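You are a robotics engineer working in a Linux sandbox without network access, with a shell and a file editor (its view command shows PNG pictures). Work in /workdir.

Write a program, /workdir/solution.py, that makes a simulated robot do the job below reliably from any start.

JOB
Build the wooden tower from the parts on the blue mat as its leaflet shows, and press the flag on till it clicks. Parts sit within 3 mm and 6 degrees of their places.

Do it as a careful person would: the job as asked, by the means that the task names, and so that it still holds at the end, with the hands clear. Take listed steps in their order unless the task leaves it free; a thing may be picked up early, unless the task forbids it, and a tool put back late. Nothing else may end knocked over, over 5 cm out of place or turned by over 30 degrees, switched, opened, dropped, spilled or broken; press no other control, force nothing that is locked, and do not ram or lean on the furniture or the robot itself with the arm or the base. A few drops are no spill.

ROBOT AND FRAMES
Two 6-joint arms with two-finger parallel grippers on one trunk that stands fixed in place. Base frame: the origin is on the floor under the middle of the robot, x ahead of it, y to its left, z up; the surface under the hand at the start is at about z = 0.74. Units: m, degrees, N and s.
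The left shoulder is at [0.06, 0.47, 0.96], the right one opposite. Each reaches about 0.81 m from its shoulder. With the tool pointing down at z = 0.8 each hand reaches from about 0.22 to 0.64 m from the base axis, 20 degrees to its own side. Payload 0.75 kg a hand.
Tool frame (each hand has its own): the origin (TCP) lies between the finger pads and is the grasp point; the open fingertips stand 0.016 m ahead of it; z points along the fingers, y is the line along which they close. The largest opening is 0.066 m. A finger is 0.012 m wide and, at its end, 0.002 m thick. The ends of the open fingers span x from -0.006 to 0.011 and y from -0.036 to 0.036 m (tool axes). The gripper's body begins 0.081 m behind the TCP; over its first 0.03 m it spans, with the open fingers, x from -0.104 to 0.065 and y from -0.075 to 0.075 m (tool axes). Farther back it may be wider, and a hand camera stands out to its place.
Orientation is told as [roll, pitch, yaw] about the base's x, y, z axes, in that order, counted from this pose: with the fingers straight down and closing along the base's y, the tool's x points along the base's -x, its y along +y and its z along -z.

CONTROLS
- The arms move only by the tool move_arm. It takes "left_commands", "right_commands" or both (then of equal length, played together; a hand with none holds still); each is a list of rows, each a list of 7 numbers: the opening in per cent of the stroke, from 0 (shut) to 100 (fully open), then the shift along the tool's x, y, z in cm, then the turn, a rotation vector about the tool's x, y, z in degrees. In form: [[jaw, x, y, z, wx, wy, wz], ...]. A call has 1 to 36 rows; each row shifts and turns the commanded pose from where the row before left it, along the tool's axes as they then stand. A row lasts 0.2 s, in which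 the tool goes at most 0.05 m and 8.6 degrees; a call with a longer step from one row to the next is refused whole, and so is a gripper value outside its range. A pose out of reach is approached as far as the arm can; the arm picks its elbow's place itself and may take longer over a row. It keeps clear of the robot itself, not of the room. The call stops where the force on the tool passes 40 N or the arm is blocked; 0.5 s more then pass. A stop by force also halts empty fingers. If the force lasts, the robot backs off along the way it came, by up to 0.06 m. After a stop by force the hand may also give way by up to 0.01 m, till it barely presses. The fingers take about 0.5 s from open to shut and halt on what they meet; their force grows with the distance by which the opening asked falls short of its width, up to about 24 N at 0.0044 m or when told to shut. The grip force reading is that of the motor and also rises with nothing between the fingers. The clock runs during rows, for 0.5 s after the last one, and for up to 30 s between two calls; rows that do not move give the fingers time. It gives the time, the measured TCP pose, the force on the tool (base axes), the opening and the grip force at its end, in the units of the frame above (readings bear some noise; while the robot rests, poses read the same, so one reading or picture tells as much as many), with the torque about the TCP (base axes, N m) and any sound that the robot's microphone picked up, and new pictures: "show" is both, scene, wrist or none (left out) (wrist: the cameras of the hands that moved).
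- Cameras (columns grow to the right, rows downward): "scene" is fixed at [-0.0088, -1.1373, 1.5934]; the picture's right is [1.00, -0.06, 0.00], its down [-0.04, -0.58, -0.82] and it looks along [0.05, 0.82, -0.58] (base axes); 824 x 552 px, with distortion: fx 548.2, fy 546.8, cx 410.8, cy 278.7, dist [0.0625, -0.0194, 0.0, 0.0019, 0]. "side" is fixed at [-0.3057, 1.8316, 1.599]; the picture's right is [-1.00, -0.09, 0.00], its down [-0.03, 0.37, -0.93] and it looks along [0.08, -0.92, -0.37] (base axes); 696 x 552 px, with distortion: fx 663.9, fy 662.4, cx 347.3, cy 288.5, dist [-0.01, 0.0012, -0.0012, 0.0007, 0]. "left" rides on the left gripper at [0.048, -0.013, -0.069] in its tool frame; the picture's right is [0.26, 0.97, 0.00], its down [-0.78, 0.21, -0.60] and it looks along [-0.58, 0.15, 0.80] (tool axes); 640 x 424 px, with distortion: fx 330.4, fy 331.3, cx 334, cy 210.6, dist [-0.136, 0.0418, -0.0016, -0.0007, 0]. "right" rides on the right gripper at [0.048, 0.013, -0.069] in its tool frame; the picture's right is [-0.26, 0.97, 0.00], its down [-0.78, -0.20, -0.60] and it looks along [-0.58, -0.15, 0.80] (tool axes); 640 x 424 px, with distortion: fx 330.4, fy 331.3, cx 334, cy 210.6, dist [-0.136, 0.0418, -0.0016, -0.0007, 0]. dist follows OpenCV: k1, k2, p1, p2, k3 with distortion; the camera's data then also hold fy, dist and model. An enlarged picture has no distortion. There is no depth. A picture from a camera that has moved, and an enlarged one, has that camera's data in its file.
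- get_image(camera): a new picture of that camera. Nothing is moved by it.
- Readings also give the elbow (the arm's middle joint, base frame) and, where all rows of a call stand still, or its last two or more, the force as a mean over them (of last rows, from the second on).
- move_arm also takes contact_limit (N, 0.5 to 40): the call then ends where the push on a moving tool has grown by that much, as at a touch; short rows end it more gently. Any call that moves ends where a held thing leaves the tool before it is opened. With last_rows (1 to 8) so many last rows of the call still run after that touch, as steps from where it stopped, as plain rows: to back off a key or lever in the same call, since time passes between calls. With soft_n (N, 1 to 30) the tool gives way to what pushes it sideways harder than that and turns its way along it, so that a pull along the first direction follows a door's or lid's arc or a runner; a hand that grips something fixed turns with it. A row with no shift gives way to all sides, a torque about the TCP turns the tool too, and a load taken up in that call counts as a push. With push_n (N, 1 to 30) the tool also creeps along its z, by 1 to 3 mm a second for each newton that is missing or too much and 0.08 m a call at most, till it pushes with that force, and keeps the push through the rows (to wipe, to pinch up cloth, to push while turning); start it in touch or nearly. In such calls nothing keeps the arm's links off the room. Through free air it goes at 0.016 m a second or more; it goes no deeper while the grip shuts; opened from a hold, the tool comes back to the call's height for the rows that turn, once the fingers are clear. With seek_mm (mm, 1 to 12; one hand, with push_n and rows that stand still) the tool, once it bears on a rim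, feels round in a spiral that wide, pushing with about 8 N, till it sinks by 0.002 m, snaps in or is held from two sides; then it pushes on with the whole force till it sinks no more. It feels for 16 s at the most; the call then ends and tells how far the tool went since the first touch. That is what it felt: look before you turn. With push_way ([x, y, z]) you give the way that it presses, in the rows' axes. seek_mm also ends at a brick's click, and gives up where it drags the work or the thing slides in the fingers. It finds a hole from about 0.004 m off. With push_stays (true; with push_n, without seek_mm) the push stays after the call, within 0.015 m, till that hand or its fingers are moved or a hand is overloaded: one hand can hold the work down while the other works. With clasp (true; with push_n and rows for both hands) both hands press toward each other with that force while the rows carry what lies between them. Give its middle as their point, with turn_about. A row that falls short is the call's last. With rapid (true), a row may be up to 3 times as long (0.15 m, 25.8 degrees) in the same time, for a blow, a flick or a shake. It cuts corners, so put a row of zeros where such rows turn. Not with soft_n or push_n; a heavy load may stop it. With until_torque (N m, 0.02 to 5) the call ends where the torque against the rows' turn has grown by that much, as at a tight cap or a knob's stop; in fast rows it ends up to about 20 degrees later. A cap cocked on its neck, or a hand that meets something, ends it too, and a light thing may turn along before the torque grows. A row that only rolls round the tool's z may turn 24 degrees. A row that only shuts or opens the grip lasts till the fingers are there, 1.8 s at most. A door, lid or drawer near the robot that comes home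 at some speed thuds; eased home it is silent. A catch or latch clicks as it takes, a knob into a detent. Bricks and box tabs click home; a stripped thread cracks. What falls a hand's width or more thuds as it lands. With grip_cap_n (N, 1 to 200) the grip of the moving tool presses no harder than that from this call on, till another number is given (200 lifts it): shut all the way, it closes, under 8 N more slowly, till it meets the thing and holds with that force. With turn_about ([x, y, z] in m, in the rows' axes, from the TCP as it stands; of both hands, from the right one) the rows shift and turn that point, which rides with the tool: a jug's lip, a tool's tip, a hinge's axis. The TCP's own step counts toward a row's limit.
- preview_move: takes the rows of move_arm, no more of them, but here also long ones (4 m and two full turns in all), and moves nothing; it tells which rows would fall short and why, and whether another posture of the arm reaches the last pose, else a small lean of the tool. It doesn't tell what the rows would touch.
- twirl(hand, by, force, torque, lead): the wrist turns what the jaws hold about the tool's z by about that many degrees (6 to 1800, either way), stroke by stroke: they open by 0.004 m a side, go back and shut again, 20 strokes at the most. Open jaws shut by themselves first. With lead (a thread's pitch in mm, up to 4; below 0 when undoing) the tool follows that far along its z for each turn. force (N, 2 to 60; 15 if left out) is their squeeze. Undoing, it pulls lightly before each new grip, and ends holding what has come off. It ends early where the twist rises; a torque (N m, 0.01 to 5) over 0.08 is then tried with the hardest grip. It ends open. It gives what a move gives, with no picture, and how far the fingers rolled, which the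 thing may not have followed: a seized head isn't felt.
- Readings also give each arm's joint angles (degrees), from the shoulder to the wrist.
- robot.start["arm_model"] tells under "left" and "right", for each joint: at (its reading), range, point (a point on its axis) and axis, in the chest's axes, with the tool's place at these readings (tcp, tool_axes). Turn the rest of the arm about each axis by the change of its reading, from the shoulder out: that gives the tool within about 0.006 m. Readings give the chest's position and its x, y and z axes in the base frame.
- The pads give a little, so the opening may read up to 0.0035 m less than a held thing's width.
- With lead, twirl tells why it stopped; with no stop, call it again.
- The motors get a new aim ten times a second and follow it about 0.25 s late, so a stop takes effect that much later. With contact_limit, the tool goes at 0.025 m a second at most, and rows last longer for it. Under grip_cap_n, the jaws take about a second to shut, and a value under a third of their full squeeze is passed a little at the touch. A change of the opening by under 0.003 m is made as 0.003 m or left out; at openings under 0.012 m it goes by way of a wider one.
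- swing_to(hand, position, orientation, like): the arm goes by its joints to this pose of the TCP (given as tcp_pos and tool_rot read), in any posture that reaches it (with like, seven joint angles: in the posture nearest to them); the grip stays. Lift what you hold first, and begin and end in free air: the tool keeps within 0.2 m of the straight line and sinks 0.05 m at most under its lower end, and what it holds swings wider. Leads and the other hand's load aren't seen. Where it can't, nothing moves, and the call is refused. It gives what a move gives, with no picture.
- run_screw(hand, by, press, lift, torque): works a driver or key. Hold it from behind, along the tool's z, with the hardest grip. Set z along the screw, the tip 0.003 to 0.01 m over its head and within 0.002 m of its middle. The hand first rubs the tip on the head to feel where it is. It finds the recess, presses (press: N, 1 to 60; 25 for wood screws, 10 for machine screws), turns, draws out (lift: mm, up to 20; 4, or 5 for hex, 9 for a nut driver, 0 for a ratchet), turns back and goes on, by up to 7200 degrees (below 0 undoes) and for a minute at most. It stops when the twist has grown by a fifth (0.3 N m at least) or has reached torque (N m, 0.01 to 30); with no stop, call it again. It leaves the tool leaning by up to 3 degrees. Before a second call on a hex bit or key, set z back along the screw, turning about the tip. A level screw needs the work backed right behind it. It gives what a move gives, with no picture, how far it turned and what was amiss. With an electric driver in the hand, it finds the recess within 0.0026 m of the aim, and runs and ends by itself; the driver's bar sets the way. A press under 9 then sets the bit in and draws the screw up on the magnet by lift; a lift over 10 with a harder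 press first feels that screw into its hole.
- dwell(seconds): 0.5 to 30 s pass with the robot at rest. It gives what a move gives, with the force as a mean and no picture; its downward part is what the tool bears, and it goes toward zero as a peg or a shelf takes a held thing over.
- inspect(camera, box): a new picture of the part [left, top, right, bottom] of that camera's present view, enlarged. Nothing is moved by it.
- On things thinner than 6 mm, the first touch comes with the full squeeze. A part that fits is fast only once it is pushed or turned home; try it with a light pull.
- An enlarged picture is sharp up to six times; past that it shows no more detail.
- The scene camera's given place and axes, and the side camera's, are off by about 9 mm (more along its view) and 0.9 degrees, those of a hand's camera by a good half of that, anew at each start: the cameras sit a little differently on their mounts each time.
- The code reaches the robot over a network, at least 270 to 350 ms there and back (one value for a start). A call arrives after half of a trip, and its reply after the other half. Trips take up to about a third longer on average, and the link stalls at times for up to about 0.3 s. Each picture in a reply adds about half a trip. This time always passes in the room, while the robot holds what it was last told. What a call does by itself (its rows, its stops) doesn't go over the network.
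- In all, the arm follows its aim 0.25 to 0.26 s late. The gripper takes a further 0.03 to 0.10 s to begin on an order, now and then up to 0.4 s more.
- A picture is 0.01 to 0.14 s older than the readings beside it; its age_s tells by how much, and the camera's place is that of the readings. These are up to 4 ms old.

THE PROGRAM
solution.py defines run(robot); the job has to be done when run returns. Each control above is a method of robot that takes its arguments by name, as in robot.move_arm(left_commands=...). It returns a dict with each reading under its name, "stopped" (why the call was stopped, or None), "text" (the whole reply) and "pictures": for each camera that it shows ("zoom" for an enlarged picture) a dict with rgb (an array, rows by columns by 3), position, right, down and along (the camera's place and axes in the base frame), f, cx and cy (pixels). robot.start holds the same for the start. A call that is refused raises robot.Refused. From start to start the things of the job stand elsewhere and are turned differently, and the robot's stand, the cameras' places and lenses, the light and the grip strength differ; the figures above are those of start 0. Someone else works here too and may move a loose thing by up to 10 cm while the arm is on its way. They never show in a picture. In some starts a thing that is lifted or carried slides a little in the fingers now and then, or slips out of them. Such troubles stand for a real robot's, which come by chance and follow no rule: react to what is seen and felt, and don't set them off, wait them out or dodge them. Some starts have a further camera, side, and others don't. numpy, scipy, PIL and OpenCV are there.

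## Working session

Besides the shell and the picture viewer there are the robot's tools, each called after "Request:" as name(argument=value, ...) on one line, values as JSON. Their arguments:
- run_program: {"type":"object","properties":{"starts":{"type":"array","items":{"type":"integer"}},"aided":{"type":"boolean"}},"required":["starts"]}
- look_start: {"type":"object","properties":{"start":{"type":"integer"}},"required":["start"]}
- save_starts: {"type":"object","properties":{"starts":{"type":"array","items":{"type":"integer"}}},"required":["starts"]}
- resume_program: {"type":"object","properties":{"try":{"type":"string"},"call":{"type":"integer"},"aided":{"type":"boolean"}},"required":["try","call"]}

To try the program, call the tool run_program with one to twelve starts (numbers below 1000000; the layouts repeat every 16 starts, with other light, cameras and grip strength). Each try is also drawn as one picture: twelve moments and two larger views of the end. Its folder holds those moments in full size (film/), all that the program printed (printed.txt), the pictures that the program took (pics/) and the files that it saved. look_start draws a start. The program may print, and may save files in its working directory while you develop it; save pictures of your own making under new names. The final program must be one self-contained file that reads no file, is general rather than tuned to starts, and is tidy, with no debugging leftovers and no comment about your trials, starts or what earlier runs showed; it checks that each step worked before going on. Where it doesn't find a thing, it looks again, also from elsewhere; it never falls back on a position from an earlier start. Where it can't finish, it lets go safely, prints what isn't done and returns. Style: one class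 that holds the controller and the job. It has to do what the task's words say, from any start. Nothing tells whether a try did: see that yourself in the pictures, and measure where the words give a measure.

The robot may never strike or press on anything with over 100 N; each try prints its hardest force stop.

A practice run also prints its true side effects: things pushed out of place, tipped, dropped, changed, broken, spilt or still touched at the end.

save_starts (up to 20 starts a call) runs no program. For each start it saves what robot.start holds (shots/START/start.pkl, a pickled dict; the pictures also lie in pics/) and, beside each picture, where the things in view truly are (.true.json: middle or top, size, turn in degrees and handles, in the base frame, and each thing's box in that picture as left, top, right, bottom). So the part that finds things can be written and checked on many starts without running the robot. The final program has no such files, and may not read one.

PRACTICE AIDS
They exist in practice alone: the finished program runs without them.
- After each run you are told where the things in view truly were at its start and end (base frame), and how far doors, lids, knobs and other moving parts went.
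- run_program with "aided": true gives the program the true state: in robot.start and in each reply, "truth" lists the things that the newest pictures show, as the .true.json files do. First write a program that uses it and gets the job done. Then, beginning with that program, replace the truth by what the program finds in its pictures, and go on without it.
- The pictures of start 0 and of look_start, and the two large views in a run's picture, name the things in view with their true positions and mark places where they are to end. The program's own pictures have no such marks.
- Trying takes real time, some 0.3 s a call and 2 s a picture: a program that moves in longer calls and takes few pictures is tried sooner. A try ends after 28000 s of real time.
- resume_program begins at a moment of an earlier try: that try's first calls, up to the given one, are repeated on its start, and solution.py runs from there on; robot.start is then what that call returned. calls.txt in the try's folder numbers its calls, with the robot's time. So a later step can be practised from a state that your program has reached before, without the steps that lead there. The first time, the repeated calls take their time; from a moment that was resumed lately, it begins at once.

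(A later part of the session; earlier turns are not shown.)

```bash
cd /workdir; cat src/d_plan.py src/f_look.py src/g_find.py
```

```text
# ---------------------------------------------------------------- grasps and free room

TABLE, NEAR_EDGE = 740.0, 235
TRUNK_FRONT, TRUNK_TOP = 180, 848
PAD = np.array([3.5, 0, 13])
STAND_OFF = 36
STOP_EFFORT = 5
MAP_CORNER, MAP_SIZE = np.array([100, -700]), np.array([800, 1400])
HAND_BOXES = [((-39, -79, -100), (30, 79, -69)), ((-42, -29, -132), (19, 29, -82)), ((-116, -28, -137), (-40, 28, -89)),
              ((37, -28, -94), (67, 28, -64)), ((-39, -39, -240), (39, 39, -130))]


def shell(low, high, spacing):
    """Points on the faces of a box."""
    points = grid(*(np.linspace(a, b, 2 + int((b - a) / spacing)) for a, b in zip(low, high)))
    return points[((points == low) | (points == high)).any(1)]


def skin(solid):
    """Points on the faces of a solid that is given by two rings of four corners."""
    u, v, w = grid(np.linspace(0, 1, 4), (0, 1), np.linspace(0, 1, 6)).T
    ring = np.c_[(1 - u) * (1 - v), u * (1 - v), u * v, (1 - u) * v]
    return np.c_[ring * (1 - w[:, None]), ring * w[:, None]] @ solid


FINGER_POINTS = np.concatenate([skin(solid) for shape in FINGERS.values() for solid in shape.solids])
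HAND_POINTS = np.concatenate([FINGER_POINTS] + [shell(*box, 16) for box in HAND_BOXES])
SPREADING = np.outer(np.repeat([-0.5, 0.5, 0], [len(FINGER_POINTS) // 2] * 2 + [len(HAND_POINTS) - len(FINGER_POINTS)]), Y)
FOREARM_POINTS = grid(np.arange(-280, 0, 14), (-33, 0, 33), (-33, 0, 33))


def hand_points(opening):
    return HAND_POINTS + np.multiply.outer(opening, SPREADING)


def arm_points(hand, q, carried):
    """Points on the forearm and points that ride with the tool, at the joint angles q."""
    _, wrist, tool = arm_poses(hand, q)
    return np.concatenate([apply(tool, carried), apply(wrist, FOREARM_POINTS)], -2)


def unblocked(shape, tools, square_on, widths, openings):
    """Those of the grasps whose open fingers get past the part itself."""
    openings, blocked = np.minimum(openings, FULL_OPENING), False
    fingers, corners = hand_points(openings)[:, :len(FINGER_POINTS)], shape.points[shape.kind != PRINTED][::3]
    for back in (0, 8, 18):
        blocked |= within(shape, apply(tools, fingers - back * Z), 1).any(1)
        for side, digit in FINGERS.items():
            at = tools @ pose(np.outer(side * openings / 2, Y) - back * Z)
            blocked |= within(digit, apply(inv(at), corners), 1).any(1)
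    free = ~blocked
    return Record(tools=tools[free], square_on=square_on[free], widths=widths[free], openings=openings[free])


def make_grasps(shape, pinches, spare=10):
    """Tool poses in a part's axes. A pinch is a point, the line along which the fingers close, and the width there."""
    tools, widths = [], []
    about = spin(Y, np.arange(0, 360, 10) * DEG)[:, None] @ POINTING_DOWN @ spin(Z, np.array([0, np.pi])) @ pose(-PAD)
    lowest = apply(about, FINGER_POINTS[FINGER_POINTS[:, 2] > 15])[..., 2].min(-1)
    about = pose(np.multiply.outer((lowest[0, 0] - lowest).clip(0), Z)) @ about
    for point, line, width in pinches:
        frame = pose(point, Rotation.align_vectors([line], [Y])[0].as_rotvec())
        tools += list((shape.alike[:, None, None] @ frame @ about).reshape(-1, 4, 4))
        widths += [width] * (len(tools) - len(widths))
    keep = np.unique(np.round(tools, 3) + 0.0, axis=0, return_index=True)[1]
    tools, widths = np.array(tools)[keep], np.array(widths)[keep]
    return unblocked(shape, tools, tools, widths, widths + spare)


def twisted_grasps(name, at, degrees):
    """A resting part's grasps, twisted in six ways. The part turns square to the fingers as they shut."""
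    grasps, axes = GRASPS[name], np.array([X, Y, Z, -X, -Y, -Z])
    twists = degrees * np.c_[np.outer(axes[:, 2] == 0, Z / 6), DEG * axes]
    tools = inv(at) @ nudge((at @ grasps.tools)[:, None], twists, PAD).reshape(-1, 4, 4)
    square_on, widths = (np.repeat(values, len(axes), axis=0) for values in (grasps.tools, grasps.widths))
    return unblocked(SHAPES[name], tools, square_on, widths, widths + 12 + (widths + 20) * degrees * DEG / 2)


def leaning(point, lean, width):
    return [(point, np.r_[axis[:2] * np.cos(lean), -np.sin(lean)], width) for axis in (X, Y)]


def all_round(height, width, degrees):
    return [((0, 0, height), (np.cos(angle), np.sin(angle), 0), width) for angle in np.array(degrees) * DEG]


PINCHES = {
    "base": [((0, 70.7, 12), Y, 8.6), ((49, 70.2, 12), Y, 9.6), ((-49, 70.2, 12), Y, 9.6)],
    "large leg": leaning((8.7, 8.7, 42), 18 * DEG, 25),
    "arch": [((0, 0, 38), Y, 11.8), ((0, 0, 19), X, 54), ((21.7, 0, 19), X, 9.8), ((20, 0, 26), (0.92, 0, 0.39), 9.4)],
    "large deck": [((0, 31.5, 5.5), Y, 37)],
    "small leg": leaning((5, 5, 32), 15 * DEG, 16),
    "small deck": [((0, 0, 5.5), Y, 58)],
    "wide shaft": [((0, 0, 28), Y, 30)],
    "middle shaft": [((0, 0, 24), Y, 23)],
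    "narrow shaft": [((0, 0, 21), Y, 18)],
    "cabin": [((0, 0, 7.5), Y, 26)],
    "dome": all_round(7.5, 19, range(0, 90, 30)),
    "flag": all_round(6.5, 14, range(-80, 81, 20)),
}
GRASPS = {name: make_grasps(SHAPES[name], pinches) for name, pinches in PINCHES.items()}
PRESSES = make_grasps(SHAPES["flag"], all_round(17.5, 2, range(60, 121, 10)), spare=6)


def onward_rests(name, at):
    """How a part may be set down on its way: upright or, if it is not, as it lies."""
    return RESTS[name][:1] + [grounded(SHAPES[name], at)] * int(at[2, 2] < 0.9)


def level(t):
    """The upright pose on the table that is nearest to t."""
    return pose([*t[:2, 3], TABLE], heading(t) * Z)


def settled(t):
    """The level pose in place of one that is nearly so."""
    return level(t) if t[2, 2] > np.cos(4 * DEG) and abs(t[2, 3] - TABLE) < 6 else t


def sits(miss, depth):
    """Whether a part that is off its place by this offset is in a seat of that depth."""
    return (abs(miss) < [2.6, 2.6, depth / 2 + 0.7, 4 * DEG, 4 * DEG, 5 * DEG]).all()


def varied(costs, part):
    """Costs with a scatter that grows with a part's failures, so that another way gets its turn."""
    return costs + part.failures * np.random.default_rng(part.failures).random(costs.shape)


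def cells(points):
    return tuple(np.moveaxis((points[..., :2] - MAP_CORNER).clip(0, MAP_SIZE - 1).astype(int), -1, 0))


def height_map(bodies, floor, margin):
    """The height of what stands on each square millimetre, with all bodies grown by the margin."""
    heights = np.full(MAP_SIZE, floor, "f4")
    heights[:TRUNK_FRONT - MAP_CORNER[0]] = TRUNK_TOP
    for shape, at in bodies:
        for solid, planes in zip(shape.solids, shape.planes @ inv(at)):
            rows, columns = (slice(max(c.min() - int(margin) - 1, 0), c.max() + int(margin) + 2) for c in cells(apply(at, solid)))
            patch = heights[rows, columns]
            x, y = np.indices(patch.shape)[..., None] + (MAP_CORNER + [rows.start, columns.start] + 0.5)[:, None, None, None]
            upward = planes[:, 2] > -1e-6
            levels = (margin - planes[:, 3] - x * planes[:, 0] - y * planes[:, 1]) / np.where(upward, planes[:, 2] + 2e-6, planes[:, 2])
            top = levels[..., upward].min(2)
            np.maximum(patch, top * (top > levels[..., ~upward].max(2)), out=patch)
    return heights


def intrusion(heights, points):
    """How far the deepest of a set of points lies under the heights."""
    return (heights[cells(points)] - points[..., 2]).max(-1)


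def on_table(view, mask):
    """A mask of a picture as a map of the table."""
    spots = grid(*(corner + np.arange(size) for corner, size in zip(MAP_CORNER, MAP_SIZE)), [TABLE])
    return cv2.remap(mask.astype(np.uint8), project(view, spots)[0].astype("f4").reshape(*MAP_SIZE, 2), None, cv2.INTER_NEAREST) > 0


def outline(points):
    """The map's cells in the convex hull of the points."""
    hull = cv2.convexHull(np.transpose(cells(points)[::-1]).astype(np.int32).copy())
    return cv2.fillConvexPoly(np.zeros(MAP_SIZE, np.uint8), hull, 1) > 0


def distance_from(taken):
    return cv2.distanceTransform((~taken).astype(np.uint8), cv2.DIST_L2, 5)


    # ------------------------------------------------------------ looking

    def view(self, arm, picture):
        tool = self.tool(arm)
        return make_view(picture, tool @ arm.mount, fingers_at(tool, arm.opening))

    def snapshot(self, arm):
        return self.robot.get_image(camera=arm.hand)["pictures"][arm.hand]

    def enlarge(self, arm, box):
        return self.view(arm, self.robot.inspect(camera=arm.hand, box=[round(v) for v in box])["pictures"]["zoom"])

    def zoom(self, arm, points, margin):
        """An enlarged view that holds the points and a margin round them."""
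        lens = self.robot.start["pictures"][arm.hand]
        size, local = np.array(lens["rgb"].shape[1::-1]), apply(inv(self.tool(arm) @ arm.mount), points)
        rays = np.concatenate([(local[:, :2] + side * margin) / local[:, 2:].clip(20) for side in (-1, 1)]).clip(-1.1, 1.1)
        bend = np.polyval([*lens["dist"][1::-1], 1], (rays ** 2).sum(1, keepdims=True))
        pixels = (rays * bend * lens["f"] + [lens["cx"], lens["cy"]]).clip(0, size)
        half = size / 2 * max(*np.ptp(pixels, axis=0) / size, 1 / 6)
        middle = np.clip((pixels.min(0) + pixels.max(0)) / 2, half, size - half)
        return self.enlarge(arm, np.r_[middle - half, middle + half])

    def face(self, arm, target, distance, yaw=0, tilt=0):
        """Turns the camera to the target, with the tool as near to the wished yaw and tilt as can be.

        Tells whether there was a free place in reach for that.
        """
        yaws, tilts, sides = grid(np.arange(-90, 91, 15), np.arange(-20, 46, 5), np.arange(-30, 31, 10)).T * DEG
        ahead = apply(arm.mount, distance * SIGHT_LINE[None])[0]
        tools = pose(target) @ spin(Z, yaws) @ spin(Y, -tilts) @ spin(X, sides) @ POINTING_DOWN @ pose(-ahead)
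        miss = rotvec(tools @ inv(spin(Z, yaw) @ spin(Y, -tilt) @ POINTING_DOWN))
        tools = tools[np.linalg.norm(miss * [1, 1, 0.4], axis=1).argsort()]
        arm.jaw, heights, joints = FULL_OPENING, self.airspace(), self.joints(arm, tools)
        for tool, q, slack in zip(tools, joints, joint_room(joints)):
            if slack > 4 * DEG and intrusion(heights, arm_points(arm.hand, q + arm.error, self.carried(arm))) < 0:
                self.travel(arm, tool)
                return True
        return False

    # ------------------------------------------------------------ calibrating

    def find_mount(self, arm, pictures):
        """Finds where the camera sits on the hand, from the fingers in its pictures."""
        given, camera = self.robot.start["pictures"][arm.hand], np.eye(4)
        camera[:3] = np.c_[given["right"], given["down"], given["along"], np.array(given["position"]) * 1000]
        mount = inv(read_tool(self.robot.start, arm.hand)) @ pose(camera[:3, 3], rotvec(camera))
        view = make_view({**given, "rgb": np.mean([picture["rgb"] for picture in pictures], 0, "f4")}, mount)
        (far, far_at), (near, near_at) = fingers_at(np.eye(4), arm.opening)
        spread, attached = [5, 3.5, 5] + [0.4 * DEG] * 3, [(far, inv(near_at) @ far_at)]
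        found = search(view, near, near_at, spread, attached=attached, tries=6)
        found = fit(view, near, near_at, spread, start=found.pose, attached=attached)
        arm.mount = near_at @ inv(found.pose) @ mount
        arm.lens = make_view(given, arm.mount)

    def first_sight(self, arm):
        """Finds the camera's mount, and the base, which may seem askew to an arm that is not calibrated."""
        shape, pictures = SHAPES["base"], [self.robot.start["pictures"][arm.hand]]
        self.find_mount(arm, pictures)
        for x, y, yaw in ((540, -30, 0), (540, 0, 0.5), (560, 120, 0), (560, -160, 0), (420, 0, -0.5)):
            target = np.array([x, y, TABLE])
            self.face(arm, target, 440, yaw)
            pictures.append(self.snapshot(arm))
            if len(pictures) > 2:
                self.find_mount(arm, pictures)
                view = self.view(arm, pictures[-1])
                fits = [fit(view, shape, at, [20, 20, 20, 0.08, 0.08, 0.1], (5, 4, 3, 2, 1.5, 1, 1))
                        for at in candidates(view, shape, RESTS["base"][:1], target, 280, lambda spots: TABLE, 8)]
                found = max(fits, key=lambda f: f.score * (f.seen > 0.4))
                if found.score > 0.5:
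                    return found
        raise RuntimeError("the base is nowhere to be seen")

    def adjust(self, sightings):
        """Finds the joint offsets, and the base's place, that best explain all sightings. Returns the misfit."""
        shape, start = SHAPES["base"], level(sightings[0].base)

        def unpack(x):
            return dict(zip(HANDS, x[:12].reshape(2, 6) * DEG)), start @ pose(x[12:15], x[15] * DEG * Z)

        def misses(x):
            errors, base = unpack(x)
            return np.r_[np.ravel([s.weight @ offset(base, forward(s.hand, s.q + errors[s.hand]) @ s.seen, shape.centre)
                                   for s in sightings]), x / ([1, 1, 1, 3, 1.5, 3] * 2 + [99, 99, 0.7, 99])]

        result = least_squares(misses, np.zeros(16), loss="soft_l1", f_scale=2)
        errors, self.base.pose = unpack(result.x)
        for hand, arm in self.arms.items():
            arm.error = errors[hand]
        return result.cost / len(sightings)

    def calibrate(self):
        """Looks at the base from several sides with each hand, to learn how far the joint readings are off."""
        shape, sightings, misfit = SHAPES["base"], [], 0
        for arm, side in zip(self.arms.values(), (1, -1)):
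            found = self.first_sight(arm)
            if sightings:
                found.pose = min(found.pose @ shape.alike, key=lambda at: abs(heading(at @ inv(self.base.pose))))
            for k, (distance, yaw, tilt) in enumerate([(0, 0, 0), (330, -45, 10), (250, -70, 25), (250, 0, 5), (280, 30, 25), (260, -40, -10)]):
                if k:
                    if not self.face(arm, self.base.pose[:3, 3], distance, side * yaw * DEG, tilt * DEG):
                        continue
                    view = self.zoom(arm, apply(self.base.pose, shape.corners), 12)
                    found = search(view, shape, self.base.pose, [6, 6, 4, 0.015, 0.015, 0.03])
                    found = fit(view, shape, found.pose, [6, 6, 6, 0.03, 0.03, 0.03])
                if found.score > 0.5:
                    doubt = np.linalg.inv(found.information) + np.diag([0.7] * 3 + [0.2 * DEG] * 3) ** 2
                    sightings.append(Record(hand=arm.hand, q=arm.q, base=found.pose, seen=inv(self.tool(arm)) @ found.pose,
                                            weight=np.linalg.inv(np.linalg.cholesky(doubt))))
                    misfit = self.adjust(sightings)
        if misfit > 6 or min(sum(s.hand == hand for s in sightings) for hand in HANDS) < 4:
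            raise RuntimeError("the sightings of the base do not agree")


    # ------------------------------------------------------------ finding the parts

    @staticmethod
    def keep_yaw(part, before, after):
        """The dome's yaw does not show from above, so a new sighting leaves it as it was."""
        return after @ spin(Z, heading(inv(after) @ before)) if part.name == "dome" else after

    def close_look(self, arm, part, at, spread):
        """Fits a part near a pose, in an enlarged picture of that place."""
        view = self.zoom(arm, apply(at, part.shape.corners), 15)
        found = search(view, part.shape, at, spread, self.bodies(part))
        found.pose = self.keep_yaw(part, at, found.pose)
        return found

    def check(self, arm, part, spread):
        """Makes sure that a loose part, or the base, is still there, and sees exactly where."""
        found = self.close_look(arm, part, part.pose, spread)
        if found.score < 0.55:
            self.lose(part, part.pose)
            raise RuntimeError(f"the {part.name} is not where it was")
        part.pose = found.pose

    def check_held(self, arm, view=None):
        """Measures how the held part sits between the fingers, in which it may have slid. Tells whether that worked."""
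        shape, tool = arm.held.shape, self.tool(arm)
        view = moved(view or self.zoom(arm, apply(tool @ arm.in_hand, shape.corners), 12), inv(tool))
        found = refit(view, shape, arm.in_hand, [0.8, 1, 0.8, 0.025, 0.012, 0.025], [4, 1, 4, 0.03, 0.15, 0.03],
                      [(body, inv(tool) @ at) for body, at in self.tower(arm.held)], 0.77)
        if found.score > 0.5:
            arm.in_hand = self.keep_yaw(arm.held, arm.in_hand, found.pose)
        return found.score > 0.5

    def review(self, arm, view):
        """Takes for missing whatever part should show in the view but is no longer there."""
        for part in self.loose():
            found = fit(view, part.shape, part.pose, [2, 2, 2, 0.02, 0.02, 0.05], cover=self.bodies(part))
            if found.seen > 0.7 and found.score < 0.55:
                found = self.close_look(arm, part, part.pose, [3, 3, 2, 0.02, 0.02, 0.05])
                part.pose = found.pose if found.score > 0.55 else None

    def identify(self, arm, target, reach, disorder):
        """Looks round the target for the missing parts, and keeps those that bear a closer look."""
        view = self.enlarge(arm, [174, 0, 494, 212])
        self.review(arm, view)
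        view.cover += self.bodies()
        self.blue |= on_table(view, view.rgb[..., 2] > 1.22 * view.rgb[..., 0])
        levels = cv2.dilate(height_map([body for body in self.tower() if body[0].radius > 70], TABLE, 0), np.ones((21, 21)))
        names, guesses, spread = {part.name for part in self.missing()}, [], np.array(disorder.spread)
        for name in sorted(names):
            shape, rests = SHAPES[name], disorder.rests(name)
            for at in candidates(view, shape, rests, target, reach, lambda spots: levels[cells(spots)], 6 + 12 // len(names)):
                found = fit(view, shape, at, 1.5 * spread, (2.5, 2, 1.4, 1))
                if found.score > 0.48 and found.seen > 0.55 and found.pose[0, 3] > NEAR_EDGE and wooden(view, shape, found.pose):
                    guesses.append(Record(name=name, shape=shape, pose=found.pose, score=found.score))
        guesses.sort(key=lambda guess: -guess.score - guess.shape.radius / 300)
        while guesses := [guess for guess in guesses if any(part.name == guess.name for part in self.missing())
                          and not any(overlap(guess, part) for part in self.loose())]:
            view = self.zoom(arm, apply(guesses[0].pose, guesses[0].shape.corners), 15)
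            near = np.array([np.linalg.norm(offset(guesses[0].pose, guess.pose)[:3]) < 20 for guess in guesses])
            fits = [(guess.name, search(view, guess.shape, guess.pose, spread, self.bodies()))
                    for guess in itertools.compress(guesses, near)]
            name, found = max(fits, key=lambda entry: entry[1].score * (entry[1].seen > 0.55))
            if found.score > disorder.least and found.seen > 0.55:
                next(part for part in self.missing() if part.name == name).pose = found.pose
            guesses = list(itertools.compress(guesses, ~near))

    def survey(self, stations, distance, yaw, disorder):
        """Each hand looks over its side of the table from these stations, as long as parts are missing."""
        for arm, side in zip(self.arms.values(), (1, -1)):
            for x, y in stations:
                target = np.array([x, side * y, TABLE])
                if (self.missing() or stations is WIDE_STATIONS) and self.face(arm, target, distance, side * yaw, 0.1):
                    self.identify(arm, target, 0.65 * distance, disorder)

    def nearest_arm(self, point):
        return min(self.arms.values(), key=lambda arm: np.linalg.norm(point - SHOULDER[arm.hand]))

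    def look_round(self, target, disorder):
        """Looks for the missing parts near a target, from up to three sides."""
        arm = self.nearest_arm(target)
        for yaw, tilt in ((0, 0.1), (-1, 0.3), (1, 0.3)):
            if self.missing() and self.face(arm, target, 380, yaw, tilt):
                self.identify(arm, target, 150, disorder)

    def find_missing(self, thorough=False):
        """Looks for the missing parts near the place where one was lost, and then over the whole table."""
        self.search_due = False
        for disorder, yaws in ((FALLEN, (0.3, -0.7)), (LEANING, (-0.3,)))[:1 + thorough]:
            if self.lost_at is not None:
                self.look_round(self.lost_at, disorder)
            for yaw in yaws:
                self.survey(CLOSE_STATIONS, 380, yaw, disorder)

    def find_base(self):
        """Finds the base again, with all that stands on it, after it has been moved."""
        before, shape = self.base.pose, self.base.shape
        arm, middle = self.nearest_arm(before[:3, 3]), before[:3, 3]
        for yaw in (0, -0.8, 0.8):
            if self.face(arm, middle, 450, yaw, 0.15):
                view = self.view(arm, self.snapshot(arm))
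                fits = [fit(view, shape, at, [5, 5, 2, 0.01, 0.01, 0.1], (3, 2, 1.5, 1, 1),
                            cover=[(part.shape, at @ part.seat) for part in self.built()])
                        for at in [before] + candidates(view, shape, RESTS["base"][:1], middle, 150, lambda spots: TABLE, 8)]
                found = max(fits, key=lambda f: f.score * (f.seen > 0.25))
                if found.score > 0.5:
                    self.base.pose = level(min(found.pose @ QUARTER_TURNS, key=lambda at: abs(heading(at @ inv(before)))))
                    self.base_lost = False
                    return
        raise RuntimeError("the base is nowhere to be seen")

    # ------------------------------------------------------------ checking the tower

    def examine(self, arm, parts):
        """Fits each of these parts of the tower in one picture, in the tower's own axes."""
        seats, back = [(part.shape, part.seat) for part in self.built()], inv(self.base.pose)
        view = self.zoom(arm, np.concatenate([apply(self.base.pose @ part.seat, part.shape.corners) for part in parts]), 10)
        view.cover += [(part.shape, part.pose) for part in self.loose()]
        tower = search(view, self.base.shape, self.base.pose, [3, 3, 2, 0.004, 0.004, 0.015], attached=seats)
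        view = moved(view, inv(tower.pose))
        return [refit(view, part.shape, part.seat, [0.6, 0.6, 0.6, 0.015, 0.015, 0.02], [3, 3, 3, 0.1, 0.1, 0.1],
                      [(shape, back @ at) for shape, at in self.tower(part)], 0.7) for part in parts]

    def find_faults(self, parts):
        """Looks at parts of the tower from the side, and from more sides while any seems amiss.

        Returns those that are, each with its pose, or with None if it is gone.
        """
        middle = np.mean([centre_of(part.shape, self.base.pose @ part.seat) for part in parts], 0)
        votes, poses = np.zeros(len(parts)), [None] * len(parts)
        for yaw, tilt in ((-0.9, 0.45), (-0.2, 0.3), (-1.4, 0.3)):
            for arm, side in zip(self.arms.values(), (1, -1)):
                fits = self.examine(arm, parts) if self.face(arm, middle, 310, side * yaw, tilt) else []
                for k, (part, found) in enumerate(zip(parts, fits)):
                    good = found.score > 0.5 and sits(offset(part.seat, found.pose), 5)
                    votes[k] += (found.seen > 0.25) * found.seen * (1 if good else -1)
                    if found.score > 0.6 and found.seen > 0.4 and not good:
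                        poses[k] = self.base.pose @ found.pose
            if votes.min() >= 0:
                break
        return [(part, at) for part, at, vote in zip(parts, poses, votes) if vote < -0.6]

    def audit(self):
        """Checks the whole tower. What does not sit in its seat, and all above it, counts as loose again."""
        lower, upper = ([part for part in self.built() if (part.seat[2, 3] > 125) == high] for high in (False, True))
        faults = self.find_faults([self.base] + lower) + (self.find_faults(upper) if upper else [])
        if any(part is self.base for part, _ in faults):
            self.lose(self.base, None)
            raise RuntimeError("the tower is not where it was")
        self.audit_due, lowest = False, min((part.seat[2, 3] for part, _ in faults), default=np.inf)
        for part in self.built():
            if part.seat[2, 3] > lowest:
                part.pose, part.seat = self.base.pose @ part.seat, None
        for part, at in faults:
            print(f"A {part.name} does not sit in its seat.")
            part.pose, part.seat = at, None
            if at is None:
                self.lose(part, self.base.pose)
```

```bash
cd /workdir; cat src/a_base.py src/b_shapes.py
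```

```text
"""Builds the wooden tower on the blue mat, guided by the two hand cameras.

Lengths are in millimetres and angles in radians, except in the calls to the robot.
A pose is a 4 x 4 matrix. A part's own origin lies in the middle of its foot.
"""
import itertools
from types import SimpleNamespace as Record

import cv2
import numpy as np
from scipy.optimize import least_squares, lsq_linear
from scipy.spatial import ConvexHull
from scipy.spatial.transform import Rotation

DEG = np.pi / 180
X, Y, Z = np.eye(3)
HANDS = ("left", "right")

# ---------------------------------------------------------------- poses


def unit(v):
    return v / (np.linalg.norm(v, axis=-1, keepdims=True) + 1e-12)


def pose(position=(0, 0, 0), turn=(0, 0, 0)):
    """Poses from positions and rotation vectors."""
    position, turn = np.asarray(position, float), np.asarray(turn, float)
    out = np.zeros(np.broadcast_shapes(position.shape, turn.shape)[:-1] + (4, 4))
    turned = Rotation.from_rotvec(turn.reshape(-1, 3)).as_matrix()
    out[..., :3, :3] = turned.reshape(turn.shape + (3,))
    out[..., :3, 3] = position
    out[..., 3, 3] = 1
    return out


def spin(axis, angle):
    return pose(turn=np.multiply.outer(angle, axis))


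def inv(t):
    return np.linalg.inv(t)


def apply(t, points):
    return points @ np.swapaxes(t[..., :3, :3], -1, -2) + t[..., None, :3, 3]


def rotvec(t):
    turned = t[..., :3, :3]
    return Rotation.from_matrix(turned.reshape(-1, 3, 3)).as_rotvec().reshape(turned.shape[:-1])


def offset(start, end, point=(0, 0, 0)):
    """Shift of a body's point and the body's turn between two poses, in the outer axes."""
    return np.concatenate([((end - start) @ np.r_[point, 1])[..., :3], rotvec(end @ inv(start))], -1)


def nudge(t, step, point=(0, 0, 0)):
    """The pose that lies by the given offset from t."""
    step, centre = np.asarray(step, float), (t @ np.r_[point, 1])[..., :3]
    return pose(centre + step[..., :3], step[..., 3:]) @ pose(-centre) @ t


def heading(t):
    return np.arctan2(t[..., 1, 0] - t[..., 0, 1], t[..., 0, 0] + t[..., 1, 1])


def grid(*axes):
    return np.stack(np.meshgrid(*axes, indexing="ij"), -1).reshape(-1, len(axes)).astype(float)


# ---------------------------------------------------------------- arm geometry

SHOULDER = {"left": np.array([60, 470, 960.0]), "right": np.array([60, -470, 960.0])}
JOINT_SIGN = {"left": np.array([-1, 1, 1, -1, 1, -1]), "right": np.ones(6)}
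UPPER_ARM, FOREARM, HAND_LENGTH = np.array([60, 0, 300.0]), 300.0, 200.0
FULL_OPENING = 66.1
JOINT_LOW = np.array([-120, -70, 27, -125, 14, -170]) * DEG
JOINT_HIGH = np.array([120, 70, 160, 125, 121, 170]) * DEG
POINTING_DOWN = spin(Y, np.pi)


def arm_poses(hand, q):
    """Poses of the elbow, the wrist and the tool at the joint angles q."""
    q = np.moveaxis(q, -1, 0)
    elbow = pose(SHOULDER[hand]) @ spin(Z, q[0]) @ spin(Y, q[1]) @ pose(UPPER_ARM)
    wrist = elbow @ spin(Y, q[2] - np.pi / 2) @ pose(FOREARM * X) @ spin(X, q[3])
    return elbow, wrist, wrist @ spin(Y, q[4]) @ spin(X, q[5]) @ pose(HAND_LENGTH * X, np.pi / 2 * Y)


def forward(hand, q):
    return arm_poses(hand, q)[2]


def jacobian(hand, q):
    return offset(forward(hand, q), forward(hand, q + 1e-6 * np.eye(6))).T / 1e-6


def backward(hand, tool):
    """Joint angles for tool poses, with the elbow up; the arm stretches toward what is too far."""
    x, y, z = np.moveaxis(tool[..., :3, 3] - HAND_LENGTH * tool[..., :3, 2] - SHOULDER[hand], -1, 0)
    upper, crank = np.linalg.norm(UPPER_ARM), np.arctan2(UPPER_ARM[0], UPPER_ARM[2])
    bend = np.arccos(np.clip((x * x + y * y + z * z - upper ** 2 - FOREARM ** 2) / (2 * upper * FOREARM), -1, 1))
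    waist, elbow = np.arctan2(y, x), bend + crank
    lift = np.arctan2(np.hypot(x, y), z) - np.arctan2(FOREARM * np.sin(bend), upper + FOREARM * np.cos(bend)) - crank
    m = spin(Y, np.pi / 2 - lift - elbow) @ spin(Z, -waist) @ tool @ spin(Y, -np.pi / 2)
    return np.stack([waist, lift, elbow, np.arctan2(m[..., 1, 0], -m[..., 2, 0]),
                     np.arccos(np.clip(m[..., 0, 0], -1, 1)), np.arctan2(m[..., 0, 1], m[..., 0, 2])], -1)


def joint_room(q):
    """How far the joints are from the ends of their working ranges, and the hand's camera from the forearm."""
    folded = JOINT_HIGH[4] - q[..., 4] + 25 * DEG * np.cos(q[..., 5])
    return np.minimum(np.minimum(q - JOINT_LOW, JOINT_HIGH - q).min(-1), folded)


def read_tool(reading, hand):
    turn = Rotation.from_euler("xyz", reading[hand + "_tool_rot"], degrees=True).as_rotvec()
    return pose(np.array(reading[hand + "_tcp_pos"]) * 1000, turn) @ POINTING_DOWN


def read_joints(reading, hand):
    """The joint readings, refined by the tool's position, which is read more finely."""
    q = np.delete(reading[hand + "_joint angles"], 2) * DEG * JOINT_SIGN[hand]
    weight = np.array([10, 10, 10, 1200, 1200, 1200.0])
    slope = jacobian(hand, q) * weight[:, None]
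    miss = offset(forward(hand, q), read_tool(reading, hand)) * weight
    return q + np.linalg.solve(slope.T @ slope + 1e6 * np.eye(6), slope.T @ miss)


# ---------------------------------------------------------------- shapes
#
# A piece is a pair of lists: convex solids, each given by its corners, and edges,
# each given by its two ends, the normals of the faces on either side, and its kind.

CREASE, PRINTED, OUTLINE = range(3)


def square(width, z, x=0, y=0, depth=None):
    half = np.array([width, depth or width]) / 2
    return np.c_[np.array([[-1, -1], [1, -1], [1, 1], [-1, 1]]) * half + [x, y], np.full(4, z)]


def circle(diameter, z, sides=24):
    angle = np.arange(sides) * 2 * np.pi / sides
    return np.c_[diameter / 2 * np.cos(angle), diameter / 2 * np.sin(angle), np.full(sides, z)]


def loft(*rings, hole=False, stands=False, smooth=()):
    """The solid, or the hole, that a stack of rings spans."""
    solids, edges, faces = [], [], [np.tile(Z if stands or hole else -Z, (len(rings[0]), 1))]
    for low, high in zip(rings, rings[1:]):
        normal = unit(np.cross(np.roll(low + high, -1, 0) - low - high, high - low)) * (-1 if hole else 1)
        faces.append(normal)
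        solids += [] if hole else [np.r_[low, high]]
        edges += zip(low, high, normal, np.roll(normal, 1, 0), itertools.repeat(OUTLINE if len(low) > 4 else CREASE))
    faces.append(np.tile(Z, (len(rings[0]), 1)))
    for k, ring in enumerate(rings):
        kind = OUTLINE if k in smooth else CREASE
        edges += zip(ring, np.roll(ring, -1, 0), faces[k], faces[k + 1], itertools.repeat(kind))
    return solids, edges


def plate(width, bottom, top, holes=()):
    """A square plate with holes, each given as x, y, width and depth."""
    solids, edges = [], loft(square(width, bottom), square(width, top), stands=bottom > 0)[1]
    for x, y, w, d in holes:
        edges += loft(square(w, bottom, x, y, d), square(w, top, x, y, d), hole=True)[1]
    cuts = np.unique([-width / 2, width / 2] + [x + side * w / 2 for x, _, w, _ in holes for side in (-1, 1)])
    for x0, x1 in zip(cuts, cuts[1:]):
        gaps = [y + side * d / 2 for x, y, w, d in holes for side in (-1, 1) if abs(x0 + x1 - 2 * x) < w]
        ends = sorted(gaps + [-width / 2, width / 2])
        solids += [grid((x0, x1), span, (bottom, top)) for span in zip(ends[::2], ends[1::2])]
    return solids, edges


def corner_holes(distance, width):
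    return [(x, y, width, width) for x, y in grid((-distance, distance), (-distance, distance))]


def peg(width, z, height, bevel, at=0):
    return loft(square(width, z, at, at), square(width, z + height - bevel, at, at),
                square(width - 2 * bevel, z + height, at, at), stands=True)


def socket(width):
    """The rim of a square hole in the underside."""
    rim = square(width, 0)
    return [], [(a, b, -Z, -Z, CREASE) for a, b in zip(rim, np.roll(rim, 1, 0))]


def truss(foot, foot_height, top, height, rows, lean=0, bevel=0):
    """A leg or a shaft: an upright foot under a tapering body with a printed lattice."""
    low, high = square(foot, foot_height), square(top, height, lean, lean)
    sole = [square(foot - 2 * bevel, 0)] if bevel else []
    solids, edges = loft(*sole, square(foot, bevel), low, high)
    levels = np.linspace(0.011, 0.985, rows + 1)[:, None]
    for k in range(4):
        normal = unit(np.cross(low[k] - low[k - 1], high[k] - low[k]))
        a, b = (low[i] + levels * (high[i] - low[i]) for i in (k - 1, k))
        a, b = a + 0.052 * (b - a), b + 0.052 * (a - b)
        lines = [*zip(a[:-1], b[1:]), *zip(b[:-1], a[1:]), *zip(a[1:-1], b[1:-1])]
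        edges += [(p, q, normal, normal, PRINTED) for p, q in lines]
    return solids, edges


def arch(outer, inner, spring, outer_rise, inner_rise, thickness):
    angle, side = np.linspace(0, np.pi, 11), thickness / 2 * Y
    curves = [np.r_[[r * X], np.c_[r * np.cos(angle), 0 * angle, spring + rise * np.sin(angle)], [-r * X]]
              for r, rise in ((outer, outer_rise), (inner, inner_rise))]
    edges = [(curves[0][k] + s, curves[1][k] + s, -Z, unit(s), CREASE) for k in (0, -1) for s in (side, -side)]
    for curve, sign in zip(curves, (1, -1)):
        normal = np.r_[[-Z], sign * unit(np.cross(Y, np.diff(curve, axis=0))), [-Z]]
        for k, point in enumerate(curve):
            edges.append((point - side, point + side, normal[k], normal[k + 1], OUTLINE if point[2] else CREASE))
            edges += [(curve[k - 1] + s, point + s, normal[k], unit(s), CREASE) for s in (side, -side) if k]
    blocks = [np.r_[curves[0][k:k + 2], curves[1][k:k + 2]] for k in range(len(angle) + 1)]
    return [np.r_[block + side, block - side] for block in blocks], edges


def cloth(near, far, bottom, top):
    """The flag's three upright stripes."""
    lines = [([x, 0, bottom], [x, 0, top]) for x in np.linspace(near, far, 4)[1:]]
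    lines += [([near, 0, z], [far, 0, z]) for z in (bottom, top)]
    return [grid((near, far), (-0.3, 0.3), (bottom, top))], [
        (p + 0.3 * n, q + 0.3 * n, n, n, CREASE) for p, q in lines for n in (Y, -Y)]


def finger(side):
    """One finger of the shut gripper, in the tool's axes. Only the edges near its tip are matched."""
    def section(z, x0, x1, y0, y1):
        return square(x1 - x0, z, (x0 + x1) / 2, side * (y0 + y1) / 2, y1 - y0)

    tip, middle = section(15.8, -1.4, 8.4, 0, 1.74), section(-18.2, -13.6, 14.9, 3.6, 17.5)
    knee, root = section(-52, -28, 29, 5, 26), section(-72, -24, 22, 5, 26)
    solids, edges = loft(middle, tip)
    return solids + [np.r_[middle, knee], np.r_[knee, root]], edges[:4] + edges[8:]


def make_shape(*pieces, spacing=2.0, symmetry=4):
    """Samples the edges of the pieces and keeps the bounding planes of their solids."""
    solids = [solid for piece in pieces for solid in piece[0]]
    start, end, first, second, kind = map(np.array, zip(*(edge for piece in pieces for edge in piece[1])))
    counts = np.maximum(1, np.round(np.linalg.norm(end - start, axis=1) / spacing)).astype(int)
    edge = np.repeat(np.arange(len(counts)), counts)
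    share = np.concatenate([(np.arange(count) + 0.5) / count for count in counts])[:, None]
    planes = [np.unique(ConvexHull(solid).equations.round(5), axis=0) for solid in solids]
    corners = np.concatenate(solids)
    centre = (corners.min(0) + corners.max(0)) / 2
    return Record(points=start[edge] + share * (end - start)[edge], along=unit(end - start)[edge],
                  normals=np.array([first[edge], second[edge]]), kind=kind[edge], solids=solids,
                  planes=np.array([np.resize(p, (max(map(len, planes)), 4)) for p in planes]),
                  corners=corners, centre=centre, radius=np.linalg.norm(corners - centre, axis=1).max(),
                  alike=spin(Z, np.arange(symmetry) * 2 * np.pi / symmetry))


def grounded(shape, at):
    """A pose that is turned like the given one, with the centre over the origin and the lowest corner level with it."""
    return pose(-np.r_[centre_of(shape, at)[:2], apply(at, shape.corners)[:, 2].min()]) @ at


def resting_poses(shape):
    """The ways a shape can rest firmly, upright first."""
    mass = np.average([s.mean(0) for s in shape.solids], 0, [ConvexHull(s).volume for s in shape.solids])
    faces, downs = ConvexHull(shape.corners).equations, [-Z]
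    for face in faces[np.argsort(-faces @ np.r_[mass, 1])]:
        feet = mass - (face @ np.r_[mass, 1]) * (face[:3] + 0.05 * np.cross(face[:3], [X, Y, Z, -X, -Y, -Z]))
        known = (shape.alike[:, :3, :3] @ face[:3] @ np.transpose(downs)).max() > 0.6
        if not known and (feet @ faces[:, :3].T + faces[:, 3]).max() < 0.01:
            downs.append(face[:3])
    return [grounded(shape, pose(turn=Rotation.align_vectors([-Z], [down])[0].as_rotvec())) for down in downs]


def tipped(shape, rests, degrees, ways):
    """Resting poses that are tipped by each of the angles, in so many ways all round."""
    axes = spin(Z, np.arange(ways) * 2 * np.pi / ways)[:, :3, 0]
    return [grounded(shape, spin(axis, angle * DEG) @ rest) for rest in rests for angle in degrees for axis in axes]


def within(shape, points, margin):
    """Which of the points, given in the shape's axes, lie in it or within the margin of it."""
    return np.any([(points @ planes[:, :3].T + planes[:, 3]).max(-1) < margin for planes in shape.planes], 0)


def centre_of(shape, at):
    return (at @ np.r_[shape.centre, 1])[..., :3]


def span_of(shape, at):
    """The radius of a body as seen from above."""
    return np.linalg.norm((apply(at, shape.corners) - centre_of(shape, at))[:, :2], axis=1).max()


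BASE_SLOTS = [(60, 0, 12.8, 54.8), (-60, 0, 12.8, 54.8), (0, 60, 54.8, 12.8), (0, -60, 54.8, 12.8)]
DECK_WELL = [(0, 0, 26.15, 26.15)]
SHAPES = {
    "base": make_shape(loft(square(147, 0), square(149.9, 1.5), square(149.9, 8.2)),
                       plate(149.9, 8.2, 14.1, corner_holes(49, 32.8) + BASE_SLOTS), spacing=4),
    "large leg": make_shape(truss(32.05, 15.4, 22.3, 60, 3, 14.85, 1.2), peg(8.1, 60, 6.1, 1.85, 14.85), symmetry=1),
    "arch": make_shape(arch(26.95, 17.2, 16.1, 27, 19.3, 11.87), symmetry=2),
    "large deck": make_shape(plate(100.1, 0, 6.9, corner_holes(34.1, 9.4) + DECK_WELL),
                             plate(96.2, 6.9, 11.9, corner_holes(27.05, 20.85) + DECK_WELL), spacing=3),
    "small leg": make_shape(truss(19.9, 13.3, 14.1, 46.1, 3, 8.9, 1.2), peg(7.07, 46.1, 6.1, 1.8, 8.9), symmetry=1),
    "small deck": make_shape(plate(58.2, 0, 6.9, corner_holes(18.1, 8.4)), plate(54.2, 6.9, 11.8, [(0, 0, 35, 35)])),
    "wide shaft": make_shape(truss(34, 12.8, 26.17, 42, 2, 0, 1.2), peg(12.08, 42, 8.1, 1.4)),
    "middle shaft": make_shape(truss(26.1, 9, 20.2, 38.1, 3), peg(9.1, 38.1, 8.1, 1.4), socket(12.8)),
    "narrow shaft": make_shape(truss(19.85, 9, 16.1, 34.2, 3), peg(7.07, 34.2, 8, 1.4), socket(10.2)),
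    "cabin": make_shape(loft(square(25.85, 0), square(25.85, 11.9)), peg(7.1, 11.9, 7.2, 1.2), socket(8.2), spacing=1.5),
    "dome": make_shape(loft(circle(19.1, 0), circle(19.1, 9.9), circle(17.2, 13.8), circle(12.1, 17), smooth=(1, 2)),
                       loft(circle(5.1, 17, 12), circle(5.1, 21.9, 12), circle(3.3, 23, 12), stands=True),
                       socket(7.4), spacing=1.2),
    "flag": make_shape(loft(circle(14, 0), circle(14, 10.3), circle(2.1, 13.4), smooth=(2,)), cloth(1.2, 19.4, 23.4, 35.8),
                       loft(circle(2.05, 13.3, 12), circle(2.05, 36.4, 12), smooth=(0, 1)), spacing=1.2, symmetry=1),
}
RESTS = {name: resting_poses(shape) for name, shape in SHAPES.items()}
FINGERS = {side: make_shape(finger(side), spacing=1) for side in (-1, 1)}


def fingers_at(tool, opening):
    return [(FINGERS[side], tool @ pose(side * opening / 2 * Y)) for side in (-1, 1)]
```

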